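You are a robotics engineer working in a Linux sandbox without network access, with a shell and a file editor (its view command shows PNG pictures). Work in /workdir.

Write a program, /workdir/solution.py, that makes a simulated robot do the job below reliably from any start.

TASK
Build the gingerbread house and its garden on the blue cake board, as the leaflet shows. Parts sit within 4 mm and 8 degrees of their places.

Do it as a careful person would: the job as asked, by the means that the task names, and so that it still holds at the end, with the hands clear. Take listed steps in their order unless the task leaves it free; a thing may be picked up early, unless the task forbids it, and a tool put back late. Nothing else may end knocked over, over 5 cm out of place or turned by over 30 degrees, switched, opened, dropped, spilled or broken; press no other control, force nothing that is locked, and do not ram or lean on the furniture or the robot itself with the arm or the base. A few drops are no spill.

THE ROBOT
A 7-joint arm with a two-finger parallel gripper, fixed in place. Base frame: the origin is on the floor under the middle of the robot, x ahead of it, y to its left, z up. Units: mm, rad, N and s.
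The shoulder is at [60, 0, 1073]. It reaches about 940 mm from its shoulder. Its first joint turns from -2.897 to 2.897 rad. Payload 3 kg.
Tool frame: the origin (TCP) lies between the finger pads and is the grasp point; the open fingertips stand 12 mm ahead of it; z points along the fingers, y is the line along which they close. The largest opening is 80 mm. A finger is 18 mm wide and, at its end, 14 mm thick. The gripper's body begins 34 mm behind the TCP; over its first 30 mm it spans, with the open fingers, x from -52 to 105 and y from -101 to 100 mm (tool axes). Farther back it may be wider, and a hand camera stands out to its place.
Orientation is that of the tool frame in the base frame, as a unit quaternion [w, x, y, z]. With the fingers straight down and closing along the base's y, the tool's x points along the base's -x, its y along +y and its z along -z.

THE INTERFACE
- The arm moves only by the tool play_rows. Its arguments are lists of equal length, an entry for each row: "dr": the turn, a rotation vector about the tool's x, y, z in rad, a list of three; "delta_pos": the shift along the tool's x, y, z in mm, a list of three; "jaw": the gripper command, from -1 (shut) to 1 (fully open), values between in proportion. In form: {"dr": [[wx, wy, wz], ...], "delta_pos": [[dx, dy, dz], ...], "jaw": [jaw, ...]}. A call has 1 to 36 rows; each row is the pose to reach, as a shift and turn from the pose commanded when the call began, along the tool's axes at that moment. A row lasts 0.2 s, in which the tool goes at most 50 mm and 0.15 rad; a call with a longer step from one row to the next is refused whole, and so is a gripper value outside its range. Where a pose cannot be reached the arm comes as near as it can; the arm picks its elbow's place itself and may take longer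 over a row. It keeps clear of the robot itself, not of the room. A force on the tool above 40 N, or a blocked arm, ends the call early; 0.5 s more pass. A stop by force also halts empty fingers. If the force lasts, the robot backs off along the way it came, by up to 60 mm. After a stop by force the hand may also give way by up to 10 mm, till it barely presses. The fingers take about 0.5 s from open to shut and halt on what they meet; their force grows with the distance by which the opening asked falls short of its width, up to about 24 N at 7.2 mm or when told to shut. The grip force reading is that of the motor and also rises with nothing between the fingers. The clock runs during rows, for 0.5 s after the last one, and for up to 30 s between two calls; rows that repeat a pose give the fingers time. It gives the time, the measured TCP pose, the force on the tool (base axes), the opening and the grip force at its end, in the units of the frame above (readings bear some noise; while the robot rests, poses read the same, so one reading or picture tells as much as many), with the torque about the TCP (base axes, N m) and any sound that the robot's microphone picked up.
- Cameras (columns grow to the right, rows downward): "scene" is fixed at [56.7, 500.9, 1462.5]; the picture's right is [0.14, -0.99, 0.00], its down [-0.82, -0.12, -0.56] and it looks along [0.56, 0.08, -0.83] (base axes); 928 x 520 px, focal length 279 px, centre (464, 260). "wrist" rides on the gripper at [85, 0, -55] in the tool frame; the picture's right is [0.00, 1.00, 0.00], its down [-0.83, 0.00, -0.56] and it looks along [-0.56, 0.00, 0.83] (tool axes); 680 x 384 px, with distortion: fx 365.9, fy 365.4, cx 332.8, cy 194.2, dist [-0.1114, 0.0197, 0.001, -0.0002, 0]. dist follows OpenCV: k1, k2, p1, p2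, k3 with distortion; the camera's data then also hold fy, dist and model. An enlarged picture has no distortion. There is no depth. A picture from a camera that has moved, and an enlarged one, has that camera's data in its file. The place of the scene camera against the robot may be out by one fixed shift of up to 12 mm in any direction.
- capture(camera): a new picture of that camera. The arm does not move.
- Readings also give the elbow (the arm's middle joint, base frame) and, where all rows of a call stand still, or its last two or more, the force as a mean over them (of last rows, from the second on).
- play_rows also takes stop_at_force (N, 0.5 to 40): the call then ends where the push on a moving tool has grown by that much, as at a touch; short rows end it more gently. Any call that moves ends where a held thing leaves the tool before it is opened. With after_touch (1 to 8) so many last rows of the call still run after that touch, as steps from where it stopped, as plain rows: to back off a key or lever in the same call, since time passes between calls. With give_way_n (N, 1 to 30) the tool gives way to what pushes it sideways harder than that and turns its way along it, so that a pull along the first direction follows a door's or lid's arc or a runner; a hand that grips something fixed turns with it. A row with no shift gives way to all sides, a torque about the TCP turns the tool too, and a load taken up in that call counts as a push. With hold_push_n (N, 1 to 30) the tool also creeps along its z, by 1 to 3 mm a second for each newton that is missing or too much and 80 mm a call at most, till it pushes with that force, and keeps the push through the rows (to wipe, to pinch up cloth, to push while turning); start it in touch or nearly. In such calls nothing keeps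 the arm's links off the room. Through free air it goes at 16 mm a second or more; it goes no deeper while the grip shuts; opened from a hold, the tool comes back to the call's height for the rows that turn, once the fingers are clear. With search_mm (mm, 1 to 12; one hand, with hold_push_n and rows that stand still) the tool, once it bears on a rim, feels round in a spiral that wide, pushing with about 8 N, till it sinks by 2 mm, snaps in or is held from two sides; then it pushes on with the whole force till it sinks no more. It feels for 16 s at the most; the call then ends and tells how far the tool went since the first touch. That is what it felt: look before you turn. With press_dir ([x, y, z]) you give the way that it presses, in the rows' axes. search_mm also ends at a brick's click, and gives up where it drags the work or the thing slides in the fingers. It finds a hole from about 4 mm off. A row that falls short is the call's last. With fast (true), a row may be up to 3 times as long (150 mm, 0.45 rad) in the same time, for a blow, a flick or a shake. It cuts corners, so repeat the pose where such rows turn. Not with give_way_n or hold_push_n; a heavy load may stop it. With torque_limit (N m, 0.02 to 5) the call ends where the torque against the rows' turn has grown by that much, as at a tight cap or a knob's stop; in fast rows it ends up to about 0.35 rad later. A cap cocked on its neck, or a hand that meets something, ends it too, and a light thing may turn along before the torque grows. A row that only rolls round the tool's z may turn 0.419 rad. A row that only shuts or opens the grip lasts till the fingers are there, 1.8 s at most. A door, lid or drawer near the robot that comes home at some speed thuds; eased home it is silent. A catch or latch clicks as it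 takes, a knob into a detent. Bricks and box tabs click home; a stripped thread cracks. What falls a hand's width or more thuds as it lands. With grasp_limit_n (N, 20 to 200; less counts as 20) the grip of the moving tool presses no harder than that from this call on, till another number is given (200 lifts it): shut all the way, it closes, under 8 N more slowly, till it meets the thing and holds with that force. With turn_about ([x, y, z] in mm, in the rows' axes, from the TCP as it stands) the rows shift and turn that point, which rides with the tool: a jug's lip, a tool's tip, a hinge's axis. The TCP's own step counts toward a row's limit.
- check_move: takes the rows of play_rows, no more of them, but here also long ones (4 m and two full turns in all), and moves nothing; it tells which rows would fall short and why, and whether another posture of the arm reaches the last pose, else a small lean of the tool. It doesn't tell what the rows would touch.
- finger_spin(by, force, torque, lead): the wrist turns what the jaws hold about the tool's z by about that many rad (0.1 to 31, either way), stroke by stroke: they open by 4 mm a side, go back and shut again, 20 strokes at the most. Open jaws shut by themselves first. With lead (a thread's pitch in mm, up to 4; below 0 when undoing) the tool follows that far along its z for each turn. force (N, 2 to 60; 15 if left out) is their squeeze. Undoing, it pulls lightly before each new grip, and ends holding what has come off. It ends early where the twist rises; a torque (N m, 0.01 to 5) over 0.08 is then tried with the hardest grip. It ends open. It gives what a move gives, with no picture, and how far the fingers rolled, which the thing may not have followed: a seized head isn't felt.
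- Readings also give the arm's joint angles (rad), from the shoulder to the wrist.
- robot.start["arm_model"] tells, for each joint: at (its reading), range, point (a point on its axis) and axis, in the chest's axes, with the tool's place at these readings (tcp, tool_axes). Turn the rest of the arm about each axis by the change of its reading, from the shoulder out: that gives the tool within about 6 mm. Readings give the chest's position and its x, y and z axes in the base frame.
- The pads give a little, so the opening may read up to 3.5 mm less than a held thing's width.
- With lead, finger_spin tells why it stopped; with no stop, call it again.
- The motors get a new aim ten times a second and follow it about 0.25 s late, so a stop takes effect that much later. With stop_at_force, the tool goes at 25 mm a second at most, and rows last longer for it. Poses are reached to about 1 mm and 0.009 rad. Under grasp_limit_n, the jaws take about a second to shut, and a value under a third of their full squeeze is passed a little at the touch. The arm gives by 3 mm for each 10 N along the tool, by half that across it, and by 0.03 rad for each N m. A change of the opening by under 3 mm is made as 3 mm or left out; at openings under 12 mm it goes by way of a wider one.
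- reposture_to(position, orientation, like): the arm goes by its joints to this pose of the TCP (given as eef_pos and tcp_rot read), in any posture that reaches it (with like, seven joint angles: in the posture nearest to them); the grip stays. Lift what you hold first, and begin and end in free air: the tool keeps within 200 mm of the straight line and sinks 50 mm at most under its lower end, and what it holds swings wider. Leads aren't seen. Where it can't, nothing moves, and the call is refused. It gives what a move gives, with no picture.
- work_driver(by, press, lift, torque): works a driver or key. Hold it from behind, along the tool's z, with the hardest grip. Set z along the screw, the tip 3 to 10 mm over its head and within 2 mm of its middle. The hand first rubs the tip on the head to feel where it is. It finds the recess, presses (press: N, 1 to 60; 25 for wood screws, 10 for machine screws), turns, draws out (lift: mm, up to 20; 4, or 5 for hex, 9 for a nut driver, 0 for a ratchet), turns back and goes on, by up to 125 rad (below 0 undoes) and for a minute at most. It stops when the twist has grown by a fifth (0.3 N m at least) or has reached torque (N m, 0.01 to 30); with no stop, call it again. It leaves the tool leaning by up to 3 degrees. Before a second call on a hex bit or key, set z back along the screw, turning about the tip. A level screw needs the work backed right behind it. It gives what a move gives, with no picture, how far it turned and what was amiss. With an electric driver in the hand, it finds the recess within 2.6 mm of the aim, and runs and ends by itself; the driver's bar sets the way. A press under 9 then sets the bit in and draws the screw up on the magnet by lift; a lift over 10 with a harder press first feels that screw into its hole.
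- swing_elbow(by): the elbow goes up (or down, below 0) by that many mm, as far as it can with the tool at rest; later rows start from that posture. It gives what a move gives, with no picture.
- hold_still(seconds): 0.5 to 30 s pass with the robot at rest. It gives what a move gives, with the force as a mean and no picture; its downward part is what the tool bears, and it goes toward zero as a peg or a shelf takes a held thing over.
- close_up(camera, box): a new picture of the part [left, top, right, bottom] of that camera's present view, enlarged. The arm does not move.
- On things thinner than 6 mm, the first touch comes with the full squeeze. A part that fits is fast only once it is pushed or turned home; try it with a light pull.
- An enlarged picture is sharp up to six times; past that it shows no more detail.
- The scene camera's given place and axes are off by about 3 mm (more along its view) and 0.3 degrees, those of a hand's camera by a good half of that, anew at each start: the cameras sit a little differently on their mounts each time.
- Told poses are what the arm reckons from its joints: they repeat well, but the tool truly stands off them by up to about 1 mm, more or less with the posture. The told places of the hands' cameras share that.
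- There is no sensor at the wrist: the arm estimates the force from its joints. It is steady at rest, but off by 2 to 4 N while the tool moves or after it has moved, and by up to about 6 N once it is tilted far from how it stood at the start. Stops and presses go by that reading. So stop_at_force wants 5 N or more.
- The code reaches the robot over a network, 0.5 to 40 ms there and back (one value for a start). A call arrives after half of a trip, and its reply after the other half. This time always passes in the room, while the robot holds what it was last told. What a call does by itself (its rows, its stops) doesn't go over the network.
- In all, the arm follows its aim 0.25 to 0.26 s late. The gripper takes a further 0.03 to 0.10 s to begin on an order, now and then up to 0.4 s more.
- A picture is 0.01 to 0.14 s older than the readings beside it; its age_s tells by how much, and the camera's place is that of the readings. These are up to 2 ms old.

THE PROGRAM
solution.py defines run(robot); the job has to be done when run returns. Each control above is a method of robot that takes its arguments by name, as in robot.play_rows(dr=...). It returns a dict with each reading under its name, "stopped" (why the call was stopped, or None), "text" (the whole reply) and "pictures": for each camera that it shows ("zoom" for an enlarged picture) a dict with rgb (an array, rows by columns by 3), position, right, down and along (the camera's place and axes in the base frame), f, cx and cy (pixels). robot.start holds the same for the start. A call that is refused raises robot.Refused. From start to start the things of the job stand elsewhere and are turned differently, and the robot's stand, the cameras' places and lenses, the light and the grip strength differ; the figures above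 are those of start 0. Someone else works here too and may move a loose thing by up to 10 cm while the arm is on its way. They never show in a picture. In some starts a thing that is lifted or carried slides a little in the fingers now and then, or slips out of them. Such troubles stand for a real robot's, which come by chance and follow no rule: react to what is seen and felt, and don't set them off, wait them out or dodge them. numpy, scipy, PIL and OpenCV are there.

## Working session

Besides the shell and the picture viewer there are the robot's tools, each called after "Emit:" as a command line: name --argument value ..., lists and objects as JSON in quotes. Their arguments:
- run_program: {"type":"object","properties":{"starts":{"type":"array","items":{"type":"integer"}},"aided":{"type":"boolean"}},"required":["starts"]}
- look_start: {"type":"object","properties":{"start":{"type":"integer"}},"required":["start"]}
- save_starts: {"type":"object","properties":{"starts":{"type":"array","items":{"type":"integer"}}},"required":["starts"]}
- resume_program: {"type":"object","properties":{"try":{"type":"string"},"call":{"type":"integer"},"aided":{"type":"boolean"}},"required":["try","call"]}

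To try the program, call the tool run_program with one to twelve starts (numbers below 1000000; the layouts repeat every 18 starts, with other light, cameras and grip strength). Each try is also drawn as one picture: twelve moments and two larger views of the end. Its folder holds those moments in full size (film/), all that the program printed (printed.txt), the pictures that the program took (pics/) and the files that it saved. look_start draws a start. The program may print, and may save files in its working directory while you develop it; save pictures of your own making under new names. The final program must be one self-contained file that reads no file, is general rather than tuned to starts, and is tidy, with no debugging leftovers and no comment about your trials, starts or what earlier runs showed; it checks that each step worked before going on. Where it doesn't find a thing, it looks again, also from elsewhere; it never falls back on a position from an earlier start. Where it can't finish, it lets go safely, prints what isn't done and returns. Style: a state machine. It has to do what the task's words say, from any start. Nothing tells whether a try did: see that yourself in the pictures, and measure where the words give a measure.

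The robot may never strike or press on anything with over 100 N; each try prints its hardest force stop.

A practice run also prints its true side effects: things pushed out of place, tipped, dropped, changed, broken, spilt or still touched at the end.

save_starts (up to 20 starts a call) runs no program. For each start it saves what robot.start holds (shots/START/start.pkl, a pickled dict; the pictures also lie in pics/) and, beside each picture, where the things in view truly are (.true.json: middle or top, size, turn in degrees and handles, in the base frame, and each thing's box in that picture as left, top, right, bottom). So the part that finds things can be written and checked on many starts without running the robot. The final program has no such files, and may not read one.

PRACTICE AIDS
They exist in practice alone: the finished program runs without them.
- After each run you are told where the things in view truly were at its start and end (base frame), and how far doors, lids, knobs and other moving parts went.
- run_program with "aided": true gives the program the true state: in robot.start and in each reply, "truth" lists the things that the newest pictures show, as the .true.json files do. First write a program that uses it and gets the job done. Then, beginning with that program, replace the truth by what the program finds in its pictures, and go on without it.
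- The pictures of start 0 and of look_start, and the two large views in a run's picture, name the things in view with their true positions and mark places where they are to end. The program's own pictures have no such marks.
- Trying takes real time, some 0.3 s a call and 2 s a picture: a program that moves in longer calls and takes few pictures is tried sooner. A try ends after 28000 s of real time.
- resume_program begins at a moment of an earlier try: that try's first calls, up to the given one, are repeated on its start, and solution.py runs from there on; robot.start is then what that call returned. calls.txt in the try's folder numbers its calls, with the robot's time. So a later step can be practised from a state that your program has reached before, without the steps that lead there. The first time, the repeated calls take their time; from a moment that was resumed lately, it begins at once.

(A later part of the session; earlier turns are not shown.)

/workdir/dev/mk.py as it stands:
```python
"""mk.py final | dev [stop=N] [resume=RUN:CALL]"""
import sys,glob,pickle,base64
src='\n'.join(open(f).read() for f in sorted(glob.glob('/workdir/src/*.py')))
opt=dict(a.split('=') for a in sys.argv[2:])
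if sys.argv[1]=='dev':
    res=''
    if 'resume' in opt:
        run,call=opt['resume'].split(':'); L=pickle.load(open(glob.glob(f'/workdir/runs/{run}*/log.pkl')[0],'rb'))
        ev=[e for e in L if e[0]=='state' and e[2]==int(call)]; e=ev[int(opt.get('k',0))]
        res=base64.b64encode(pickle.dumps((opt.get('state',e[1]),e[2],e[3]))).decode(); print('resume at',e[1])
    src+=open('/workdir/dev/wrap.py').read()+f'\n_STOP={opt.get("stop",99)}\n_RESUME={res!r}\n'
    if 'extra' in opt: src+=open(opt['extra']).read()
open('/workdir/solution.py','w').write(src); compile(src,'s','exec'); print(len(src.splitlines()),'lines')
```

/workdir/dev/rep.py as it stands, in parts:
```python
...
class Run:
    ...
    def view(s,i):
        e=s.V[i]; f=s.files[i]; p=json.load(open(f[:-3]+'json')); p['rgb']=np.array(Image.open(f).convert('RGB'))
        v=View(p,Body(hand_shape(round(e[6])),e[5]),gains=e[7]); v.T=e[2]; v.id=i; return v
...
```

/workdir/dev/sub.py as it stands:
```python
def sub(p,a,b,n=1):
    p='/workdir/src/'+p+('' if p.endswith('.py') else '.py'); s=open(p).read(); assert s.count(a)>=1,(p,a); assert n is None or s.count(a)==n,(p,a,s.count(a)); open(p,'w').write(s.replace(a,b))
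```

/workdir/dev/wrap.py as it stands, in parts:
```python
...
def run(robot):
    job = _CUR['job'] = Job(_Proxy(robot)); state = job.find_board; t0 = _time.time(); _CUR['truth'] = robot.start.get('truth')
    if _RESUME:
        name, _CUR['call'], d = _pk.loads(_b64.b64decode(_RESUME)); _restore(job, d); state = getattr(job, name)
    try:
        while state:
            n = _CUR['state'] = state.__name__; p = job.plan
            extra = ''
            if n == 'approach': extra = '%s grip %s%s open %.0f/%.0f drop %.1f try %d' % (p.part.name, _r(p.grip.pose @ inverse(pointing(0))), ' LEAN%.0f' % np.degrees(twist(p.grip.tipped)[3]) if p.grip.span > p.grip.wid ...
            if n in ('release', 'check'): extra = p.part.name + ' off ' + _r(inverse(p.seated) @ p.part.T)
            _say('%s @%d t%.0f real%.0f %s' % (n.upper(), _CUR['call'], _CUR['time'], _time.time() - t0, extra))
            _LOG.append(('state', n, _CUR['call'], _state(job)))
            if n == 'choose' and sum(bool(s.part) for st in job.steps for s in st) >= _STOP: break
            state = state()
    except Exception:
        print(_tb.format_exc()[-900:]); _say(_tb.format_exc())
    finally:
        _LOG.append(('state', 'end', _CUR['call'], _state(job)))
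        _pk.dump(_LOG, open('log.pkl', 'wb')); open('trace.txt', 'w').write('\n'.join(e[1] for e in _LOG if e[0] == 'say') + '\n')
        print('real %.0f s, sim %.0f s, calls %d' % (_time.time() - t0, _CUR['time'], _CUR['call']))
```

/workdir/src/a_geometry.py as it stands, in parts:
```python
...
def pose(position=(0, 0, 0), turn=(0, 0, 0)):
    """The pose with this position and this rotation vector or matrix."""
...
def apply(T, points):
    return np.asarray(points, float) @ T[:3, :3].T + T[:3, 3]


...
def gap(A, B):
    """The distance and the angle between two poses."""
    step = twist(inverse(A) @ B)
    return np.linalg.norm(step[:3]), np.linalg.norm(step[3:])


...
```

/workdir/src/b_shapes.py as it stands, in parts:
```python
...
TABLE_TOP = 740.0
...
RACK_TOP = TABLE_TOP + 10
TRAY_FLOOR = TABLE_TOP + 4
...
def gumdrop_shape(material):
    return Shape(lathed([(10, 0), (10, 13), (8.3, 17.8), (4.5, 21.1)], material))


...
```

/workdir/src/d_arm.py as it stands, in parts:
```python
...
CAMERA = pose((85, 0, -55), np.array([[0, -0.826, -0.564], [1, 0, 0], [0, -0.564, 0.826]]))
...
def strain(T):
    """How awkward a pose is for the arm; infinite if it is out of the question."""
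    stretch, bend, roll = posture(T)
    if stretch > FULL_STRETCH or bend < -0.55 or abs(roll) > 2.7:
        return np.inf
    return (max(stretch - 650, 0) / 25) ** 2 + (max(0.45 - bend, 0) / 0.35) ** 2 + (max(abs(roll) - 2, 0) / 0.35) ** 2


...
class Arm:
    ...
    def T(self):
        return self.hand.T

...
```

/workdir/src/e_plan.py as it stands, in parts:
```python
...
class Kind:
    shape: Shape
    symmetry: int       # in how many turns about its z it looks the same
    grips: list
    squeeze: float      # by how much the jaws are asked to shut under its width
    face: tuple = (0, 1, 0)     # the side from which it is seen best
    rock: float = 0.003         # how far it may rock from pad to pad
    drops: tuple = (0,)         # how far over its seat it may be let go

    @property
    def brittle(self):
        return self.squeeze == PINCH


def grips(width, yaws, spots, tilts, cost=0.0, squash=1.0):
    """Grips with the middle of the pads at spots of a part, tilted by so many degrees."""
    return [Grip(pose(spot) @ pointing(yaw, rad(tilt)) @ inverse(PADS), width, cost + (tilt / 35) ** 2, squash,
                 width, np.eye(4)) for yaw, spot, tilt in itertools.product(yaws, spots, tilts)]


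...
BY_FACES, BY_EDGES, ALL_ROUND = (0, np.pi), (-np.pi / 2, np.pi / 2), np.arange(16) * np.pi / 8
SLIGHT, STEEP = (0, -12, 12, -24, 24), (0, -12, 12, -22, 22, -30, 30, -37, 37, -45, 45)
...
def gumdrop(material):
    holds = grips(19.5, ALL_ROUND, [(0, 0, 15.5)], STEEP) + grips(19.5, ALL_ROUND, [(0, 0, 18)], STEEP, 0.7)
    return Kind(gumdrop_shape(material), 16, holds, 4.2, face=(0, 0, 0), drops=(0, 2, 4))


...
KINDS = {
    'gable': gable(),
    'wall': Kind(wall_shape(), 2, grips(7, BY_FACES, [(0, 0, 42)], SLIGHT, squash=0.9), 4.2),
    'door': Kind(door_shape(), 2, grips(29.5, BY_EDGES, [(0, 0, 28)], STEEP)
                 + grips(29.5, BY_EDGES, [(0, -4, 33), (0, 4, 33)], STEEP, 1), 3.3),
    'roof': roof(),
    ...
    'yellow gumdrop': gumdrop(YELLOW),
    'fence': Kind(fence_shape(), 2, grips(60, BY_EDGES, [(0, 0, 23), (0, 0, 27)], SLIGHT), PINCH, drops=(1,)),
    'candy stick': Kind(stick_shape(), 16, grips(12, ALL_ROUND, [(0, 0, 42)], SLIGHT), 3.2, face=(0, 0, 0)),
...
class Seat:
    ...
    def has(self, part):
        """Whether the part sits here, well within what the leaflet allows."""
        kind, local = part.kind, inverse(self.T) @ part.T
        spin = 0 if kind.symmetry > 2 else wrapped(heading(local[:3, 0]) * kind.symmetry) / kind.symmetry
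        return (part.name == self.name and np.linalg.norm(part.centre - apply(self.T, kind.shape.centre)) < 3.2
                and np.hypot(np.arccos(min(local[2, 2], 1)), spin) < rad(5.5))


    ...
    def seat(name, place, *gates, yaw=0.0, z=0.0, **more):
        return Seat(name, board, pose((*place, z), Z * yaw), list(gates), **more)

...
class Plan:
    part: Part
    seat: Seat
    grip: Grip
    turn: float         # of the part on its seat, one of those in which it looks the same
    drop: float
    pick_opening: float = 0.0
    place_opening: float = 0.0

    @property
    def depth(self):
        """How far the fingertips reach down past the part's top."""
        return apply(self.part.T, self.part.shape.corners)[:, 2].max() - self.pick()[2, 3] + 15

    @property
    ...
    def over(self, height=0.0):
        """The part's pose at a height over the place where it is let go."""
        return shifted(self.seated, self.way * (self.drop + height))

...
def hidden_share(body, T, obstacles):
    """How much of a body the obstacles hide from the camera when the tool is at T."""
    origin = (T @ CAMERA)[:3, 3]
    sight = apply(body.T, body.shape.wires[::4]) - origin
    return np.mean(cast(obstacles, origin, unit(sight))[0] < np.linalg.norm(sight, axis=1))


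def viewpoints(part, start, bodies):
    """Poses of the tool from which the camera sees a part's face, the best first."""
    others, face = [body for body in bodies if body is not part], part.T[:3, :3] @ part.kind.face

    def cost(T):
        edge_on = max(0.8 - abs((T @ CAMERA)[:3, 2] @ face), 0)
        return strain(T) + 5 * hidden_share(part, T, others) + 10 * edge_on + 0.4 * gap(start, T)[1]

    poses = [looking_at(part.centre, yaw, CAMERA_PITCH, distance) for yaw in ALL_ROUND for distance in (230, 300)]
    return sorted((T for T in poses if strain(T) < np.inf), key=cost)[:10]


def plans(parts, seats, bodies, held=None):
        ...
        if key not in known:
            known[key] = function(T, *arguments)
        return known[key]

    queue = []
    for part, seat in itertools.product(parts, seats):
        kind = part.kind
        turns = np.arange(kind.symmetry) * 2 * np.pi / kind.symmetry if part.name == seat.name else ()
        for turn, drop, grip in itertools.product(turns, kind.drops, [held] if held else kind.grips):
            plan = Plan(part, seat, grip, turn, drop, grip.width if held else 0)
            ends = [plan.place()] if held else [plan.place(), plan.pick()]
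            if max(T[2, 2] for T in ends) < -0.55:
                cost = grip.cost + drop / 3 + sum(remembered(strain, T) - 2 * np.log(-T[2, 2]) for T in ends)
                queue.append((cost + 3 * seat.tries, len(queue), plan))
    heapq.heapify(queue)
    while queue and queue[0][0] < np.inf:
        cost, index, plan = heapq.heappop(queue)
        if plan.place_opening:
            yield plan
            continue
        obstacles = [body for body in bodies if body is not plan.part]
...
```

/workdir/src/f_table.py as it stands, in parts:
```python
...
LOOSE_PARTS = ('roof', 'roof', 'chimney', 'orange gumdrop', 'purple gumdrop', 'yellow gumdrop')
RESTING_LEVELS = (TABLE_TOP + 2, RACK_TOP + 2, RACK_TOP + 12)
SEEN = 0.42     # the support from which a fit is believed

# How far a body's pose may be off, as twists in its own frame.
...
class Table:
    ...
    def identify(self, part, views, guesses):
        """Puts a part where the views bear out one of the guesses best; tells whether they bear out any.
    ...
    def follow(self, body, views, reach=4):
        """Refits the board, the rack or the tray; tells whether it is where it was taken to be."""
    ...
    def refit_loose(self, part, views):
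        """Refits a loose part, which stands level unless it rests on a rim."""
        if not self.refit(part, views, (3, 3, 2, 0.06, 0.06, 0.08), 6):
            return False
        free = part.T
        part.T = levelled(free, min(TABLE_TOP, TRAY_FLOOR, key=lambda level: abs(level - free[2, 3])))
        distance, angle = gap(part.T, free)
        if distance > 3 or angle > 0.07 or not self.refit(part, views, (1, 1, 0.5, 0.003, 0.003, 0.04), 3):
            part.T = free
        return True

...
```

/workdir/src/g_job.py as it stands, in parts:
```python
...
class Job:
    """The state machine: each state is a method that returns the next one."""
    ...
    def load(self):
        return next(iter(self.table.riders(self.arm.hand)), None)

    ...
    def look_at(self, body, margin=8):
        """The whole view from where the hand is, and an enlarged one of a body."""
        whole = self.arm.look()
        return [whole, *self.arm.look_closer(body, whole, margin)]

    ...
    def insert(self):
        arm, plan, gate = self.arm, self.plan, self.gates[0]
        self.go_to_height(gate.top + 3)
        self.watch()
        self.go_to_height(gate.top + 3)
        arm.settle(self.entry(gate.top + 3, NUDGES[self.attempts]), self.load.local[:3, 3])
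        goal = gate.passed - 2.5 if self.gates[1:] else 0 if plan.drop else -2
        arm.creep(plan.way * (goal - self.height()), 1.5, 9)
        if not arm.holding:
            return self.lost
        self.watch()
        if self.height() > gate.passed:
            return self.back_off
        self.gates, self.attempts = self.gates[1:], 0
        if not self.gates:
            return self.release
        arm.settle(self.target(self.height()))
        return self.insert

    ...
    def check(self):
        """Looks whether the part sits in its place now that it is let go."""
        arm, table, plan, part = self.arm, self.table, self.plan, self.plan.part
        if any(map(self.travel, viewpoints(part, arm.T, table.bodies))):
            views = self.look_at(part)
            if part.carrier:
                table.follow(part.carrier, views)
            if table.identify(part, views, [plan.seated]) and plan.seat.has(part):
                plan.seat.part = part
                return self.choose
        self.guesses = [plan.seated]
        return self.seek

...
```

```bash
cd /workdir/dev; ls /tmp/tri_*; python3 - <<'EOF'
import pickle,glob,collections,numpy as np
D=collections.defaultdict(list)
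for f in glob.glob('/tmp/tri_*.pkl'):
    for o in pickle.load(open(f,'rb')): D[o[1].split()[-1] if 'gum' in o[1] else o[1]].append(o)
for k,v in D.items():
    a=np.array([(o[3],o[4],o[5] if o[5] is not None else np.nan) for o in v]); r=np.array([o[6] for o in v if o[6] is not None])
    print(k,len(v),'joint along/z/bz',np.round(np.nanmean(a,0),2),np.round(np.nanstd(a,0),2),'rel',np.round(np.median(r,0),2) if len(r) else '',np.round(r.std(0),2) if len(r) else '')
EOF
grep -h "^APPROACH.*gumdrop" ../runs/0{28,31}_*/trace.txt | awk '{print $5,$8,$9,$10,$11,$12,$13,$14,$15,$16,$17,$18}' | head -60
```

```text
/tmp/tri_028.pkl
/tmp/tri_031.pkl
gable 33 joint along/z/bz [-0.17  0.27  0.19] [0.47 0.29 0.3 ] rel [-0.33 -0.16] [0.72 0.45]
wall 32 joint along/z/bz [-0.13  0.19  0.35] [0.29 0.25 0.31] rel [ 0.27 -0.38] [0.78 1.04]
door 16 joint along/z/bz [-0.43  0.56  0.59] [0.6  0.85 0.19] rel [-0.13 -0.1 ] [0.73 0.57]
roof 34 joint along/z/bz [-0.09  0.08  0.42] [0.34 0.16 0.39] rel [-0.46  0.12] [0.95 0.43]
chimney 16 joint along/z/bz [-1.04  1.09  0.63] [0.59 0.63 0.43] rel  
dark tree 32 joint along/z/bz [ 0.14 -0.35  0.56] [0.26 0.28 0.38] rel [ 0.05 -0.25] [0.65 0.55]
pale tree 32 joint along/z/bz [-0.13 -0.02  0.54] [0.47 0.35 0.28] rel [ 0.91 -0.51] [0.65 0.52]
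gumdrop 50 joint along/z/bz [-1.01  0.53  0.67] [1.17 0.75 0.22] rel  
fence 23 joint along/z/bz [-0.45  0.62  0.77] [0.33 0.36 0.28] rel [-0.28 -0.02] [0.52 0.51]
candy stick 20 joint along/z/bz [-0.79  0.94  0.78] [0.72 0.86 0.42] rel [ 0.12 -1.31] [0.81 0.52]
purple [0.8 0.8 20.8|-25.8 -10.7 -133.0] open 34/34 drop 4.0 try 1
orange [-1.0 0.4 20.8|-4.3 -21.7 -22.2] open 34/34 drop 4.0 try 1
yellow [0.4 1.0 20.8|-21.6 -14.4 -110.9] open 34/34 drop 4.0 try 1
purple [0.4 1.0 20.8|-21.6 -14.4 -110.9] open 34/34 drop 4.0 try 1
orange [-0.8 0.8 20.8|-8.6 -20.9 -44.4] open 34/34 drop 2.0 try 1
yellow [-0.8 0.8 20.8|-8.6 -20.9 -44.4] open 34/34 drop 4.0 try 1
purple [-0.8 0.8 20.8|-8.6 -20.9 -44.4] open 34/34 drop 4.0 try 1
orange [-0.4 1.0 20.8|-13.0 -19.4 -66.6] open 34/34 drop 2.0 try 1
yellow [0.8 0.8 20.8|-25.8 -10.7 -133.0] open 34/34 drop 4.0 try 1
yellow [1.0 -0.4 20.8|4.3 21.7 -22.2] open 34/34 drop 4.0 try 2
purple [-0.8 -0.8 20.8|8.6 -20.9 44.4] open 34/34 drop 4.0 try 1
yellow [0.8 0.8 20.8|-25.8 -10.7 -133.0] open 34/34 drop 4.0 try 1
orange [0.0 1.1 20.8|-17.3 -17.3 -88.8] open 34/34 drop 4.0 try 1
purple [0.4 1.0 20.8|-21.6 -14.4 -110.9] open 34/34 drop 4.0 try 1
orange [-0.0 -1.1 20.8|17.3 -17.3 88.8] open 34/34 drop 4.0 try 1
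yellow [1.1 -0.0 20.8|34.3 -0.0 176.7] open 34/34 drop 4.0 try 1
purple [-0.4 -1.0 20.8|13.0 -19.4 66.6] open 34/34 drop 4.0 try 1
orange [-0.8 0.8 20.8|-8.6 -20.9 -44.4] open 34/34 drop 2.0 try 1
yellow [0.4 -1.0 20.8|21.6 -14.4 110.9] open 34/34 drop 2.0 try 1
purple [0.0 1.1 20.8|-17.3 -17.3 -88.8] open 34/34 drop 4.0 try 1
orange [1.0 0.4 20.8|-30.1 -6.0 -154.9] open 34/34 drop 4.0 try 1
yellow [1.0 -0.4 20.8|30.1 -6.0 154.9] open 34/34 drop 2.0 try 1
purple [-0.0 -1.1 20.8|17.3 -17.3 88.8] open 34/34 drop 4.0 try 1
orange [0.4 1.0 20.8|-21.6 -14.4 -110.9] open 34/34 drop 2.0 try 1
yellow [-0.0 -1.1 20.8|17.3 -17.3 88.8] open 34/34 drop 4.0 try 1
purple [-0.8 0.8 20.8|-8.6 -20.9 -44.4] open 34/34 drop 4.0 try 1
orange [0.8 -0.8 20.8|25.8 -10.7 133.0] open 34/34 drop 4.0 try 1
yellow [-1.0 0.4 20.8|-4.3 -21.7 -22.2] open 28/34 drop 4.0 try 1
orange [0.4 1.0 20.8|-21.6 -14.4 -110.9] open 34/34 drop 4.0 try 1
yellow [-0.4 -1.0 20.8|13.0 -19.4 66.6] open 34/34 drop 4.0 try 1
purple [0.4 1.0 20.8|-21.6 -14.4 -110.9] open 34/34 drop 4.0 try 1
purple [1.0 0.4 20.8|-30.1 -6.0 -154.9] open 34/34 drop 4.0 try 1
yellow [0.0 1.1 20.8|-17.3 -17.3 -88.8] open 34/34 drop 4.0 try 1
orange [-0.8 0.8 20.8|-8.6 -20.9 -44.4] open 34/34 drop 2.0 try 1
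purple [0.8 0.8 20.8|-25.8 -10.7 -133.0] open 34/34 drop 4.0 try 1
yellow [-0.0 -1.1 20.8|17.3 -17.3 88.8] open 34/34 drop 4.0 try 1
orange [0.8 -0.8 20.8|25.8 -10.7 133.0] open 34/34 drop 2.0 try 1
purple [1.0 0.4 20.8|-30.1 -6.0 -154.9] open 34/34 drop 4.0 try 1
yellow [-0.0 -1.1 20.8|17.3 -17.3 88.8] open 34/34 drop 4.0 try 1
orange [-1.1 1.1 20.6|-35.2 14.6 131.2] open 34/34 drop 4.0 try 1
purple [-0.8 -0.8 20.8|8.6 -20.9 44.4] open 34/34 drop 4.0 try 1
yellow [0.8 -0.8 20.8|25.8 -10.7 133.0] open 34/34 drop 2.0 try 1
orange [-1.0 -0.4 20.8|4.3 -21.7 22.2] open 34/34 drop 2.0 try 1
yellow [0.0 0.0 21.0|0.0 0.0 135.0] open 34/34 drop 0.0 try 0
yellow [0.8 -0.8 20.8|25.8 -10.7 133.0] open 34/34 drop 2.0 try 3
purple [0.8 -0.8 20.8|25.8 -10.7 133.0] open 34/34 drop 4.0 try 1
orange [0.8 0.8 20.8|-25.8 -10.7 -133.0] open 34/34 drop 2.0 try 1
yellow [-0.8 -0.8 20.8|8.6 -20.9 44.4] open 34/34 drop 2.0 try 1
orange [1.0 -0.4 20.8|30.1 -6.0 154.9] open 34/34 drop 2.0 try 1
yellow [1.0 -0.4 20.8|30.1 -6.0 154.9] open 34/34 drop 4.0 try 1
purple [-1.0 0.4 20.8|-4.3 -21.7 -22.2] open 34/34 drop 4.0 try 1
```

```bash
cd /workdir; cp -r src dev/../src_bak6; cd dev; python3 - <<'EOF'
from sub import sub
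sub('e_plan',"""    drops: tuple = (0,)         # how far over its seat it may be let go
""","""    drop: float = 0.0           # how far over its seat it is let go
    perch: float = 3.2          # from which height over its seat it counts as caught on the rim
""")
sub('e_plan',"""    holds = grips(19.5, ALL_ROUND, [(0, 0, 15.5)], STEEP) + grips(19.5, ALL_ROUND, [(0, 0, 18)], STEEP, 0.7)
    return Kind(gumdrop_shape(material), 16, holds, 4.2, face=(0, 0, 0), drops=(0, 2, 4))
""","""    holds = grips(19.5, ALL_ROUND, [(0, 0, 18)], STEEP)
    return Kind(gumdrop_shape(material), 16, holds, 4.2, face=(0, 0, 0), drop=2, perch=1.6)
""")
sub('e_plan',"PINCH, drops=(1,))","PINCH, drop=1)")
sub('e_plan',"""        return (part.name == self.name and np.linalg.norm(part.centre - apply(self.T, kind.shape.centre)) < 3.2
""","""        off = part.centre - apply(self.T, kind.shape.centre)
        return (part.name == self.name and np.linalg.norm(off) < 3.2 and off[2] < kind.perch
""")
sub('e_plan',"""    drop: float
    pick_opening""","""    pick_opening""")
sub('e_plan',"self.way * (self.drop + height))","self.way * (self.part.kind.drop + height))")
sub('e_plan',"""        for turn, drop, grip in itertools.product(turns, kind.drops, [held] if held else kind.grips):
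            plan = Plan(part, seat, grip, turn, drop, grip.width if held else 0)""","""        for turn, grip in itertools.product(turns, [held] if held else kind.grips):
            plan = Plan(part, seat, grip, turn, grip.width if held else 0)""")
sub('e_plan',"cost = grip.cost + drop / 3 + sum(","cost = grip.cost + sum(")
sub('g_job',"0 if plan.drop else -2","0 if plan.part.kind.drop else -2")
sub('e_plan','''def viewpoints(part, start, bodies):
    """Poses of the tool from which the camera sees a part's face, the best first."""
    others, face = [body for body in bodies if body is not part], part.T[:3, :3] @ part.kind.face

    def cost(T):
        edge_on = max(0.8 - abs((T @ CAMERA)[:3, 2] @ face), 0)
        return strain(T) + 5 * hidden_share(part, T, others) + 10 * edge_on + 0.4 * gap(start, T)[1]
''','''def viewpoints(part, start, bodies, views):
    """Poses of the tool from which the camera sees a part's face unlike in the views, the best first."""
    others, face = [body for body in bodies if body is not part], part.T[:3, :3] @ part.kind.face

    def cost(T):
        sight = (T @ CAMERA)[:3, 2]
        edge_on = max(0.8 - abs(sight @ face), 0)
        alike = max([0] + [sight @ view.T[:3, 2] - 0.7 for view in views])
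        return strain(T) + 5 * hidden_share(part, T, others) + 10 * edge_on + 40 * alike + 0.4 * gap(start, T)[1]
''')
sub('g_job','''        """Looks whether the part sits in its place now that it is let go."""
        arm, table, plan, part = self.arm, self.table, self.plan, self.plan.part
        if any(map(self.travel, viewpoints(part, arm.T, table.bodies))):
            views = self.look_at(part)
            if part.carrier:
                table.follow(part.carrier, views)
            if table.identify(part, views, [plan.seated]) and plan.seat.has(part):
                plan.seat.part = part
                return self.choose
''','''        """Looks from two sides whether the part sits in its place now that it is let go."""
        arm, table, plan, part = self.arm, self.table, self.plan, self.plan.part
        views = []
        for _ in range(2):
            if any(map(self.travel, viewpoints(part, arm.T, table.bodies, views))):
                views += self.look_at(part)
        if part.carrier:
            table.follow(part.carrier, views)
        if table.identify(part, views, [plan.seated]) and plan.seat.has(part):
            plan.seat.part = part
            return self.choose
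''')
sub('f_table',"""RESTING_LEVELS = (TABLE_TOP + 2, RACK_TOP + 2, RACK_TOP + 12)
""","""RESTING_LEVELS = (TABLE_TOP + 2, RACK_TOP + 2, RACK_TOP + 12)
LOOSE_LEVELS = (TABLE_TOP + 1.3, TRAY_FLOOR + 1.1)  # from close by, every level looks a little high
""")
sub('f_table',"min(TABLE_TOP, TRAY_FLOOR, key=","min(LOOSE_LEVELS, key=")
EOF
sed -i 's/ drop %.1f try %d/ try %d/; s/p.drop, p.seat.tries/p.seat.tries/' wrap.py; cat dry.py; cat sum.sh; grep -n "drop" *.py | grep -v "^ex\|tri.py"
```

```text
"""dry.py first last starts... : offline plans for steps first..last"""
from rep import *
SRC={**{s:'025_start%d'%s for s in (0,4,6,8,9,10,14,15)},**{s:'024_start%d'%s for s in (1,2,3,5,7)},**{s:'027_start%d'%s for s in (11,12,13,16,17)}}
def first_table(s):
    f=f'/workdir/data/snap_{s}.pkl'
    if not os.path.exists(f):
        L=pickle.load(open(f'/workdir/runs/{SRC[s]}/log.pkl','rb')); S=[e for e in L if e[0]=='state' and e[1] in('choose','_exp')]
        pickle.dump(S[0][3]['snap'],open(f,'wb'))
    return Run.table(None,pickle.load(open(f,'rb')))
def descr(p):
    pk,pl=p.pick(),p.place()
    return '%s t%.0f/%.0f z%.0f s%.0f/%.0f b%.1f/%.1f o%.0f/%.0f%s'%(p.part.name[:3],np.degrees(np.arccos(min(1,-pk[2,2]))),np.degrees(np.arccos(min(1,-pl[2,2]))),apply(p.grip.pose@PADS,[0,0,0])[2],max(posture(pk)[0],posture(p.pick(HOVER))[0]),posture(pl)[0],posture(pk)[1],posture(pl)[1],p.pick_opening-p.grip.width,p.place_opening-p.grip.width,(' d%d'%p.drop if p.drop else '')+(' L%.0f'%np.degrees(twist(p.grip.tipped)[3]) if p.grip.span>p.grip.width else '')+' w%g'%p.grip.width)
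def ok(p): return strain(p.pick(HOVER))<np.inf and strain(p.place(HOVER))<np.inf
if __name__=='__main__':
  a,b=int(sys.argv[1]),int(sys.argv[2])
  for s in map(int,sys.argv[3:] or range(18)):
    t=first_table(s); steps=leaflet_steps(t.board); out=[]; t0=time.time(); used=[]
    for k,step in enumerate(steps[:b+1]):
        while any(not x.part for x in step):
            seats=[x for x in step if not x.part]; parts=[p for p in t.parts if p not in used and p.name in [x.name for x in seats]]
            p=None
            if k>=a:
                p=next((p for p in plans(parts,seats,t.bodies) if ok(p)),None)
                if not p:
                    class J:
                        table=t
                        def first_workable(s,c): return next((p for p in c if ok(p)),None)
                    q=J().first_workable(Job.detours(J(),parts,seats))
                    if q:
                        out.append('PARK '+descr(q)+' at %s'%rT(inverse(t.tray.T)@q.seated)); q.part.put(q.seated,None); continue
                out.append(descr(p) if p else 'NONE %s r%s'%(parts[0].name,[round(radius(q.centre)) for q in parts]))
            part,seat=(p.part,p.seat) if p else (parts[0],[x for x in seats if x.name==parts[0].name][0])
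            part.put(p.seated if p else seat.T,t.board); seat.part=part; used.append(part)
    print(s,'%.0fs'%(time.time()-t0),' | '.join(out),flush=True)
#!/bin/bash
# sum.sh RUN : one line per event
grep -E "^(APPR|LOST|FINI|SEEK|PUT|BACK|SET_|SURV|INSP|Trace)|ident|short|stopped|REFU|MOVED|crack|thud|snap" /workdir/runs/$1*/trace.txt | sed -e 's/: the force on the tool changed[^.]*//' -e 's/; the commanded.*//' -e 's/, /,/g' -e 's/-0\.0\b/0/g' -e 's/\b0\.0\b/0/g' -e 's/ real[0-9]*//' -e 's/ t[0-9]* / /' -e 's/ (1 is at the shoulder)//' -e 's/another posture.*//' -e 's/stopped in row/STOP/' -e 's/APPROACH/AP/' -e 's/ drop 0 / /' -e 's/ try 0//' -e 's/ grip / /' -e 's/ True / /' -e 's/^ *//' -e 's/ err\[.*//' | cut -c1-${2:-110}
bundle.py:16:MAKERS={'board':'board_shape','rack':'rack_shape','gable':'gable_shape','wall':'wall_shape','door':'door_shape','roof':'roof_shape','chimney':'chimney_shape','dark tree':'dark_tree_shape','pale tree':'pale_tree_shape','fence':'fence_shape','candy stick':'stick_shape','tray':'tray_shape','gum':'gumdrop_shape'}
bundle.py:33:    if 'gumdrop' in name: return ns['gumdrop_shape']({'o':ORANGE,'p':PURPLE,'y':YELLOW}[name[0]])
bundle.py:38:    for name in [n for n in MAKERS if n!='gum']+['orange gumdrop','purple gumdrop','yellow gumdrop']:
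bundle.py:39:        fn=MAKERS['gum' if 'gumdrop' in name else name]; fn=GROUP.get(fn,fn); sh=make(P,name); D={}
dry.py:12:    return '%s t%.0f/%.0f z%.0f s%.0f/%.0f b%.1f/%.1f o%.0f/%.0f%s'%(p.part.name[:3],np.degrees(np.arccos(min(1,-pk[2,2]))),np.degrees(np.arccos(min(1,-pl[2,2]))),apply(p.grip.pose@PADS,[0,0,0])[2],max(posture(pk)[0],posture(p.pick(HOVER))[0]),posture(pl)[0],posture(pk)[1],posture(pl)[1],p.pick_opening-p.grip.width,p.place_opening-p.grip.width,(' d%d'%p.drop if p.drop else '')+(' L%.0f'%np.degrees(twist(p.grip.tipped)[3]) if p.grip.span>p.grip.width else '')+' w%g'%p.grip.width)
gum.py:6:        if 'gumdrop' in e[1] and len(e[3])==2 and e[4]>0.7 and r.V[e[3][0]][8] in('grasp','check'):
prof.py:5:parts=[p for p in t.parts if 'gumdrop' in p.name]
prof.py:7:    t0=time.time(); p=next(plans(parts,steps[7],t.bodies)); print(time.time()-t0,p.part.name,p.drop,rT(p.grip.pose))
```

```bash
cd /workdir/dev; sed -i "s/(' d%d'%p.drop if p.drop else '')+//" dry.py; (python3 dry.py 7 7 0 1 2 3 4 5 6 7 8 > /tmp/d1.txt 2>&1 &  python3 dry.py 7 7 9 10 11 12 13 14 15 16 17 > /tmp/d2.txt 2>&1; wait); cat /tmp/d1.txt /tmp/d2.txt | sed 's/ z18//g; s/ w19.5//g'
```

```text
0 14s pur t22/22 s372/340 b0.6/-0.3 o14/14 | ora t22/22 s398/359 b0.7/-0.3 o14/14 | yel t22/22 s428/331 b0.6/-0.4 o14/14
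1 16s pur t22/22 s648/469 b1.0/-0.1 o14/14 | ora t22/22 s619/468 b1.1/-0.1 o14/14 | yel t22/22 s525/481 b0.7/-0.1 o14/14
2 19s yel t22/22 s589/378 b1.0/-0.3 o14/14 | pur t22/22 s482/373 b0.7/-0.3 o9/14 | ora t22/22 s522/380 b0.8/-0.3 o14/14
3 15s pur t22/22 s608/354 b1.0/-0.3 o14/14 | ora t22/22 s571/354 b0.9/-0.3 o14/14 | yel t22/22 s470/365 b0.7/-0.3 o14/14
4 15s ora t22/22 s510/325 b0.8/-0.4 o14/14 | yel t22/22 s513/322 b0.8/-0.4 o14/14 | pur t22/22 s434/317 b0.6/-0.4 o14/14
5 17s pur t22/22 s426/374 b0.7/-0.3 o14/14 | ora t22/22 s428/367 b0.5/-0.3 o14/14 | yel t22/22 s518/391 b0.8/-0.2 o14/14
6 15s pur t22/22 s495/435 b0.7/-0.2 o14/14 | ora t22/22 s456/447 b0.3/-0.1 o14/14 | yel t22/22 s544/435 b0.6/-0.1 o14/14
7 18s pur t22/22 s493/358 b0.8/-0.3 o14/14 | yel t22/22 s605/370 b1.1/-0.3 o14/14 | ora t22/22 s492/357 b0.6/-0.3 o14/14
8 17s pur t22/22 s544/608 b0.9/1.1 o14/14 | yel t22/22 s511/606 b0.7/1.1 o14/14 | ora t30/30 s530/637 b0.9/1.3 o14/14
9 13s pur t22/22 s539/368 b0.9/-0.3 o14/14 | yel t22/22 s571/385 b0.9/-0.3 o14/14 | ora t22/22 s673/363 b0.5/-0.3 o14/14
10 12s pur t22/22 s649/609 b0.8/0.8 o14/14 | ora t22/22 s537/563 b0.3/0.8 o14/14 | yel t22/22 s589/653 b1.0/0.9 o14/14
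11 17s pur t22/22 s627/432 b0.7/-0.2 o14/14 | ora t22/22 s530/430 b0.4/-0.2 o14/14 | yel t22/22 s482/446 b0.3/-0.1 o14/14
12 15s pur t22/22 s505/407 b0.8/-0.2 o14/14 | ora t22/22 s471/423 b0.6/-0.2 o14/14 | yel t22/22 s450/402 b0.8/-0.2 o14/14
13 16s pur t22/22 s623/355 b0.8/-0.3 o14/14 | yel t22/22 s541/368 b0.9/-0.3 o14/14 | ora t22/22 s507/353 b0.4/-0.3 o14/14
14 14s pur t22/22 s442/545 b0.5/0.7 o14/14 | ora t22/22 s614/500 b1.1/0.7 o14/14 | yel t22/22 s597/588 b0.8/0.8 o14/14
15 16s pur t22/22 s565/446 b1.0/-0.1 o14/14 | ora t22/22 s507/458 b0.8/-0.1 o14/14 | yel t22/22 s583/446 b0.9/-0.1 o14/14
16 16s pur t22/22 s650/441 b1.2/-0.1 o14/14 | ora t22/22 s568/450 b0.9/-0.1 o14/14 | yel t22/22 s476/444 b0.5/-0.1 o14/14
17 15s pur t22/22 s612/432 b1.1/-0.2 o14/14 | ora t22/22 s572/432 b1.0/-0.2 o14/14 | yel t22/22 s456/444 b0.7/-0.1 o14/14
```

```bash
cd /workdir; cat > dev/ex15.py <<'EOF'

_steps = leaflet_steps
def leaflet_steps(board): return _steps(board)[7:8]
for _n, _k in KINDS.items():
    if 'gumdrop' in _n: _k.grips = [g for g in _k.grips if -g.pose[2, 2] < 0.95]
_entry = Job.entry
def _entry2(self, height, nudge):
    if self.plan.seat.tries == 1 and self.attempts == 0:
        nudge = {'o': (-1.9, 0), 'p': (1.9, 0), 'y': (0, 0)}[self.plan.part.name[0]]
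    return _entry(self, height, nudge)
Job.entry = _entry2
EOF
python3 dev/mk.py dev extra=dev/ex15.py
```

```text
1976 lines
```

Emit:
run_program --starts '[40,41,44,45,10,12]' --aided true

```text
start 40: the program ran to its end; ended at 249 s after 169 calls; force stops 0; side effects: none; picture: runs/033_start40/film.png
truly, at the start (base frame, mm): cake board middle [397.0, 374.0, 754.0], turned -44.0 degrees; gingerbread gable middle [260.0, 662.0, 802.0], turned -49.0 degrees; gingerbread wall middle [170.0, 685.0, 779.0], turned -49.0 degrees; gingerbread roof middle [647.0, 283.0, 757.0], turned -43.0 degrees; dark tree biscuit middle [74.0, 634.0, 785.0], turned -49.0 degrees; pale tree biscuit middle [114.0, 668.0, 789.0], turned -49.0 degrees; fence wafer middle [34.0, 599.0, 767.0], turned -49.0 degrees; candy stick middle [185.0, 507.0, 778.0], turned -49.0 degrees; gingerbread gable middle [274.0, 727.0, 802.0], turned -49.0 degrees; gingerbread wall middle [244.0, 600.0, 779.0], turned -49.0 degrees; gingerbread roof middle [727.0, 208.0, 757.0], turned -43.0 degrees; dark tree biscuit middle [133.0, 566.0, 785.0], turned -49.0 degrees; pale tree biscuit middle [173.0, 600.0, 789.0], turned -49.0 degrees; fence wafer middle [93.0, 531.0, 767.0], turned -49.0 degrees; candy stick middle [225.0, 541.0, 778.0], turned -49.0 degrees; chocolate door middle [144.0, 472.0, 773.0], turned -49.0 degrees
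truly, at the end (base frame, mm): cake board middle [397.0, 374.0, 754.0], turned -44.0 degrees; gingerbread gable middle [260.0, 662.0, 802.0], turned -49.0 degrees; gingerbread wall middle [170.0, 685.0, 779.0], turned -49.0 degrees; gingerbread roof middle [647.0, 283.0, 757.0], turned -43.0 degrees; dark tree biscuit middle [74.0, 634.0, 785.0], turned -49.0 degrees; pale tree biscuit middle [114.0, 668.0, 789.0], turned -49.0 degrees; fence wafer middle [34.0, 599.0, 767.0], turned -49.0 degrees; candy stick middle [185.0, 507.0, 778.0], turned -49.0 degrees; gingerbread gable middle [274.0, 727.0, 802.0], turned -49.0 degrees; gingerbread wall middle [244.0, 600.0, 779.0], turned -49.0 degrees; gingerbread roof middle [727.0, 208.0, 757.0], turned -43.0 degrees; dark tree biscuit middle [133.0, 566.0, 785.0], turned -49.0 degrees; pale tree biscuit middle [173.0, 600.0, 789.0], turned -49.0 degrees; fence wafer middle [93.0, 531.0, 767.0], turned -49.0 degrees; candy stick middle [225.0, 541.0, 778.0], turned -49.0 degrees; chocolate door middle [144.0, 472.0, 773.0], turned -49.0 degrees
The house and its garden are built.
real 320 s, sim 249 s, calls 169

start 41: the program ran to its end; ended at 246 s after 172 calls; force stops 0; side effects: none; picture: runs/033_start41/film.png
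truly, at the start (base frame, mm): cake board middle [506.0, 340.0, 754.0], turned -39.0 degrees; gingerbread gable middle [330.0, 578.0, 802.0], turned -45.0 degrees; gingerbread wall middle [239.0, 594.0, 779.0], turned -45.0 degrees; gingerbread roof middle [710.0, 194.0, 757.0], turned -48.0 degrees; dark tree biscuit middle [147.0, 536.0, 785.0], turned -45.0 degrees; pale tree biscuit middle [185.0, 573.0, 789.0], turned -45.0 degrees; fence wafer middle [110.0, 499.0, 767.0], turned -45.0 degrees; candy stick middle [266.0, 417.0, 778.0], turned -45.0 degrees; gingerbread gable middle [339.0, 643.0, 802.0], turned -45.0 degrees; gingerbread wall middle [318.0, 515.0, 779.0], turned -45.0 degrees; gingerbread roof middle [783.0, 112.0, 757.0], turned -48.0 degrees; dark tree biscuit middle [211.0, 472.0, 785.0], turned -45.0 degrees; pale tree biscuit middle [248.0, 510.0, 789.0], turned -45.0 degrees; fence wafer middle [173.0, 435.0, 767.0], turned -45.0 degrees; candy stick middle [303.0, 455.0, 778.0], turned -45.0 degrees; chocolate door middle [228.0, 380.0, 773.0], turned -45.0 degrees
truly, at the end (base frame, mm): cake board middle [506.0, 340.0, 754.0], turned -39.0 degrees; gingerbread gable middle [330.0, 578.0, 802.0], turned -45.0 degrees; gingerbread wall middle [239.0, 594.0, 779.0], turned -45.0 degrees; gingerbread roof middle [710.0, 194.0, 757.0], turned -48.0 degrees; dark tree biscuit middle [147.0, 536.0, 785.0], turned -45.0 degrees; pale tree biscuit middle [185.0, 573.0, 789.0], turned -45.0 degrees; fence wafer middle [110.0, 499.0, 767.0], turned -45.0 degrees; candy stick middle [266.0, 417.0, 778.0], turned -45.0 degrees; gingerbread gable middle [339.0, 643.0, 802.0], turned -45.0 degrees; gingerbread wall middle [318.0, 515.0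, 779.0], turned -45.0 degrees; gingerbread roof middle [783.0, 112.0, 757.0], turned -48.0 degrees; dark tree biscuit middle [211.0, 472.0, 785.0], turned -45.0 degrees; pale tree biscuit middle [248.0, 510.0, 789.0], turned -45.0 degrees; fence wafer middle [173.0, 435.0, 767.0], turned -45.0 degrees; candy stick middle [303.0, 455.0, 778.0], turned -45.0 degrees; chocolate door middle [228.0, 380.0, 773.0], turned -45.0 degrees
The house and its garden are built.
real 339 s, sim 246 s, calls 172

start 44: the program ran to its end; ended at 222 s after 152 calls; force stops 0; side effects: none; picture: runs/033_start44/film.png
truly, at the start (base frame, mm): cake board middle [464.0, 373.0, 754.0], turned 133.0 degrees; gingerbread gable middle [286.0, 636.0, 802.0], turned -38.0 degrees; gingerbread wall middle [194.0, 641.0, 779.0], turned -38.0 degrees; gingerbread roof middle [690.0, 232.0, 757.0], turned -51.0 degrees; dark tree biscuit middle [109.0, 573.0, 785.0], turned -38.0 degrees; pale tree biscuit middle [142.0, 614.0, 789.0], turned -38.0 degrees; fence wafer middle [77.0, 531.0, 767.0], turned -38.0 degrees; candy stick middle [241.0, 469.0, 778.0], turned -38.0 degrees; gingerbread gable middle [288.0, 702.0, 802.0], turned -38.0 degrees; gingerbread wall middle [282.0, 572.0, 779.0], turned -38.0 degrees; gingerbread roof middle [759.0, 146.0, 757.0], turned -51.0 degrees; dark tree biscuit middle [180.0, 517.0, 785.0], turned -38.0 degrees; pale tree biscuit middle [213.0, 559.0, 789.0], turned -38.0 degrees; fence wafer middle [147.0, 475.0, 767.0], turned -38.0 degrees; candy stick middle [274.0, 510.0, 778.0], turned -38.0 degrees; chocolate door middle [209.0, 427.0, 773.0], turned -38.0 degrees
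truly, at the end (base frame, mm): cake board middle [464.0, 373.0, 754.0], turned 133.0 degrees; gingerbread gable middle [286.0, 636.0, 802.0], turned -38.0 degrees; gingerbread wall middle [194.0, 641.0, 779.0], turned -38.0 degrees; gingerbread roof middle [690.0, 232.0, 757.0], turned -51.0 degrees; dark tree biscuit middle [109.0, 573.0, 785.0], turned -38.0 degrees; pale tree biscuit middle [142.0, 614.0, 789.0], turned -38.0 degrees; fence wafer middle [77.0, 531.0, 767.0], turned -38.0 degrees; candy stick middle [241.0, 469.0, 778.0], turned -38.0 degrees; gingerbread gable middle [288.0, 702.0, 802.0], turned -38.0 degrees; gingerbread wall middle [282.0, 572.0, 779.0], turned -38.0 degrees; gingerbread roof middle [759.0, 146.0, 757.0], turned -51.0 degrees; dark tree biscuit middle [180.0, 517.0, 785.0], turned -38.0 degrees; pale tree biscuit middle [213.0, 559.0, 789.0], turned -38.0 degrees; fence wafer middle [147.0, 475.0, 767.0], turned -38.0 degrees; candy stick middle [274.0, 510.0, 778.0], turned -38.0 degrees; chocolate door middle [209.0, 427.0, 773.0], turned -38.0 degrees
The house and its garden are built.
real 308 s, sim 222 s, calls 152

start 45: the program ran to its end; ended at 226 s after 157 calls; force stops 0; side effects: none; picture: runs/033_start45/film.png
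truly, at the start (base frame, mm): cake board middle [527.0, 301.0, 754.0], turned -45.0 degrees; gingerbread gable middle [366.0, 542.0, 802.0], turned -45.0 degrees; gingerbread wall middle [274.0, 559.0, 779.0], turned -45.0 degrees; gingerbread roof middle [752.0, 175.0, 757.0], turned -44.0 degrees; dark tree biscuit middle [182.0, 501.0, 785.0], turned -45.0 degrees; pale tree biscuit middle [220.0, 538.0, 789.0], turned -45.0 degrees; fence wafer middle [145.0, 463.0, 767.0], turned -45.0 degrees; candy stick middle [301.0, 382.0, 778.0], turned -45.0 degrees; gingerbread gable middle [375.0, 608.0, 802.0], turned -45.0 degrees; gingerbread wall middle [354.0, 479.0, 779.0], turned -45.0 degrees; gingerbread roof middle [772.0, 32.0, 757.0], turned -43.0 degrees; dark tree biscuit middle [246.0, 437.0, 785.0], turned -45.0 degrees; pale tree biscuit middle [284.0, 474.0, 789.0], turned -45.0 degrees; fence wafer middle [209.0, 400.0, 767.0], turned -45.0 degrees; candy stick middle [339.0, 419.0, 778.0], turned -45.0 degrees; chocolate door middle [264.0, 344.0, 773.0], turned -45.0 degrees
truly, at the end (base frame, mm): cake board middle [552.0, 357.0, 754.0], turned -45.0 degrees; gingerbread gable middle [366.0, 542.0, 802.0], turned -45.0 degrees; gingerbread wall middle [274.0, 559.0, 779.0], turned -45.0 degrees; gingerbread roof middle [752.0, 175.0, 757.0], turned -44.0 degrees; dark tree biscuit middle [182.0, 501.0, 785.0], turned -45.0 degrees; pale tree biscuit middle [220.0, 538.0, 789.0], turned -45.0 degrees; fence wafer middle [145.0, 463.0, 767.0], turned -45.0 degrees; candy stick middle [301.0, 382.0, 778.0], turned -45.0 degrees; gingerbread gable middle [375.0, 608.0, 802.0], turned -45.0 degrees; gingerbread wall middle [354.0, 479.0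, 779.0], turned -45.0 degrees; gingerbread roof middle [772.0, 32.0, 757.0], turned -43.0 degrees; dark tree biscuit middle [246.0, 437.0, 785.0], turned -45.0 degrees; pale tree biscuit middle [284.0, 474.0, 789.0], turned -45.0 degrees; fence wafer middle [209.0, 400.0, 767.0], turned -45.0 degrees; candy stick middle [339.0, 419.0, 778.0], turned -45.0 degrees; chocolate door middle [264.0, 344.0, 773.0], turned -45.0 degrees
The house and its garden are built.
real 306 s, sim 226 s, calls 157

start 10: the program ran to its end; ended at 229 s after 160 calls; force stops 0; side effects: none; picture: runs/033_start10/film.png
truly, at the start (base frame, mm): cake board middle [568.0, 442.0, 754.0], turned 42.0 degrees; gingerbread gable middle [435.0, 695.0, 802.0], turned -53.0 degrees; gingerbread wall middle [347.0, 723.0, 779.0], turned -53.0 degrees; gingerbread roof middle [819.0, 305.0, 757.0], turned -46.0 degrees; dark tree biscuit middle [248.0, 679.0, 785.0], turned -53.0 degrees; pale tree biscuit middle [290.0, 711.0, 789.0], turned -53.0 degrees; fence wafer middle [205.0, 647.0, 767.0], turned -53.0 degrees; candy stick middle [349.0, 545.0, 778.0], turned -53.0 degrees; gingerbread gable middle [453.0, 758.0, 802.0], turned -53.0 degrees; gingerbread wall middle [414.0, 634.0, 779.0], turned -53.0 degrees; gingerbread roof middle [895.0, 226.0, 757.0], turned -46.0 degrees; dark tree biscuit middle [302.0, 607.0, 785.0], turned -53.0 degrees; pale tree biscuit middle [344.0, 639.0, 789.0], turned -53.0 degrees; fence wafer middle [259.0, 575.0, 767.0], turned -53.0 degrees; candy stick middle [391.0, 577.0, 778.0], turned -53.0 degrees; chocolate door middle [306.0, 513.0, 773.0], turned -53.0 degrees
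truly, at the end (base frame, mm): cake board middle [568.0, 442.0, 754.0], turned 42.0 degrees; gingerbread gable middle [435.0, 695.0, 802.0], turned -53.0 degrees; gingerbread wall middle [347.0, 723.0, 779.0], turned -53.0 degrees; gingerbread roof middle [819.0, 305.0, 757.0], turned -46.0 degrees; dark tree biscuit middle [248.0, 679.0, 785.0], turned -53.0 degrees; pale tree biscuit middle [290.0, 711.0, 789.0], turned -53.0 degrees; fence wafer middle [205.0, 647.0, 767.0], turned -53.0 degrees; candy stick middle [349.0, 545.0, 778.0], turned -53.0 degrees; gingerbread gable middle [453.0, 758.0, 802.0], turned -53.0 degrees; gingerbread wall middle [414.0, 634.0, 779.0], turned -53.0 degrees; gingerbread roof middle [895.0, 226.0, 757.0], turned -46.0 degrees; dark tree biscuit middle [302.0, 607.0, 785.0], turned -53.0 degrees; pale tree biscuit middle [344.0, 639.0, 789.0], turned -53.0 degrees; fence wafer middle [259.0, 575.0, 767.0], turned -53.0 degrees; candy stick middle [391.0, 577.0, 778.0], turned -53.0 degrees; chocolate door middle [306.0, 513.0, 773.0], turned -53.0 degrees
The house and its garden are built.
real 293 s, sim 229 s, calls 160

start 12: the program ran to its end; ended at 198 s after 140 calls; force stops 0; side effects: none; picture: runs/033_start12/film.png
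truly, at the start (base frame, mm): cake board middle [423.0, 475.0, 754.0], turned -49.0 degrees; gingerbread gable middle [256.0, 719.0, 802.0], turned -47.0 degrees; gingerbread wall middle [165.0, 739.0, 779.0], turned -47.0 degrees; gingerbread roof middle [637.0, 346.0, 757.0], turned -44.0 degrees; dark tree biscuit middle [71.0, 685.0, 785.0], turned -47.0 degrees; pale tree biscuit middle [110.0, 721.0, 789.0], turned -47.0 degrees; fence wafer middle [33.0, 648.0, 767.0], turned -47.0 degrees; candy stick middle [186.0, 561.0, 778.0], turned -47.0 degrees; gingerbread gable middle [268.0, 785.0, 802.0], turned -47.0 degrees; gingerbread wall middle [242.0, 657.0, 779.0], turned -47.0 degrees; gingerbread roof middle [716.0, 270.0, 757.0], turned -44.0 degrees; dark tree biscuit middle [133.0, 619.0, 785.0], turned -47.0 degrees; pale tree biscuit middle [171.0, 655.0, 789.0], turned -47.0 degrees; fence wafer middle [94.0, 582.0, 767.0], turned -47.0 degrees; candy stick middle [225.0, 597.0, 778.0], turned -47.0 degrees; chocolate door middle [147.0, 525.0, 773.0], turned -47.0 degrees
truly, at the end (base frame, mm): cake board middle [423.0, 475.0, 754.0], turned -49.0 degrees; gingerbread gable middle [256.0, 719.0, 802.0], turned -47.0 degrees; gingerbread wall middle [165.0, 739.0, 779.0], turned -47.0 degrees; gingerbread roof middle [637.0, 346.0, 757.0], turned -44.0 degrees; dark tree biscuit middle [71.0, 685.0, 785.0], turned -47.0 degrees; pale tree biscuit middle [110.0, 721.0, 789.0], turned -47.0 degrees; fence wafer middle [33.0, 648.0, 767.0], turned -47.0 degrees; candy stick middle [186.0, 561.0, 778.0], turned -47.0 degrees; gingerbread gable middle [268.0, 785.0, 802.0], turned -47.0 degrees; gingerbread wall middle [242.0, 657.0, 779.0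], turned -47.0 degrees; gingerbread roof middle [716.0, 270.0, 757.0], turned -44.0 degrees; dark tree biscuit middle [133.0, 619.0, 785.0], turned -47.0 degrees; pale tree biscuit middle [171.0, 655.0, 789.0], turned -47.0 degrees; fence wafer middle [94.0, 582.0, 767.0], turned -47.0 degrees; candy stick middle [225.0, 597.0, 778.0], turned -47.0 degrees; chocolate door middle [147.0, 525.0, 773.0], turned -47.0 degrees
The house and its garden are built.
real 267 s, sim 198 s, calls 140
```

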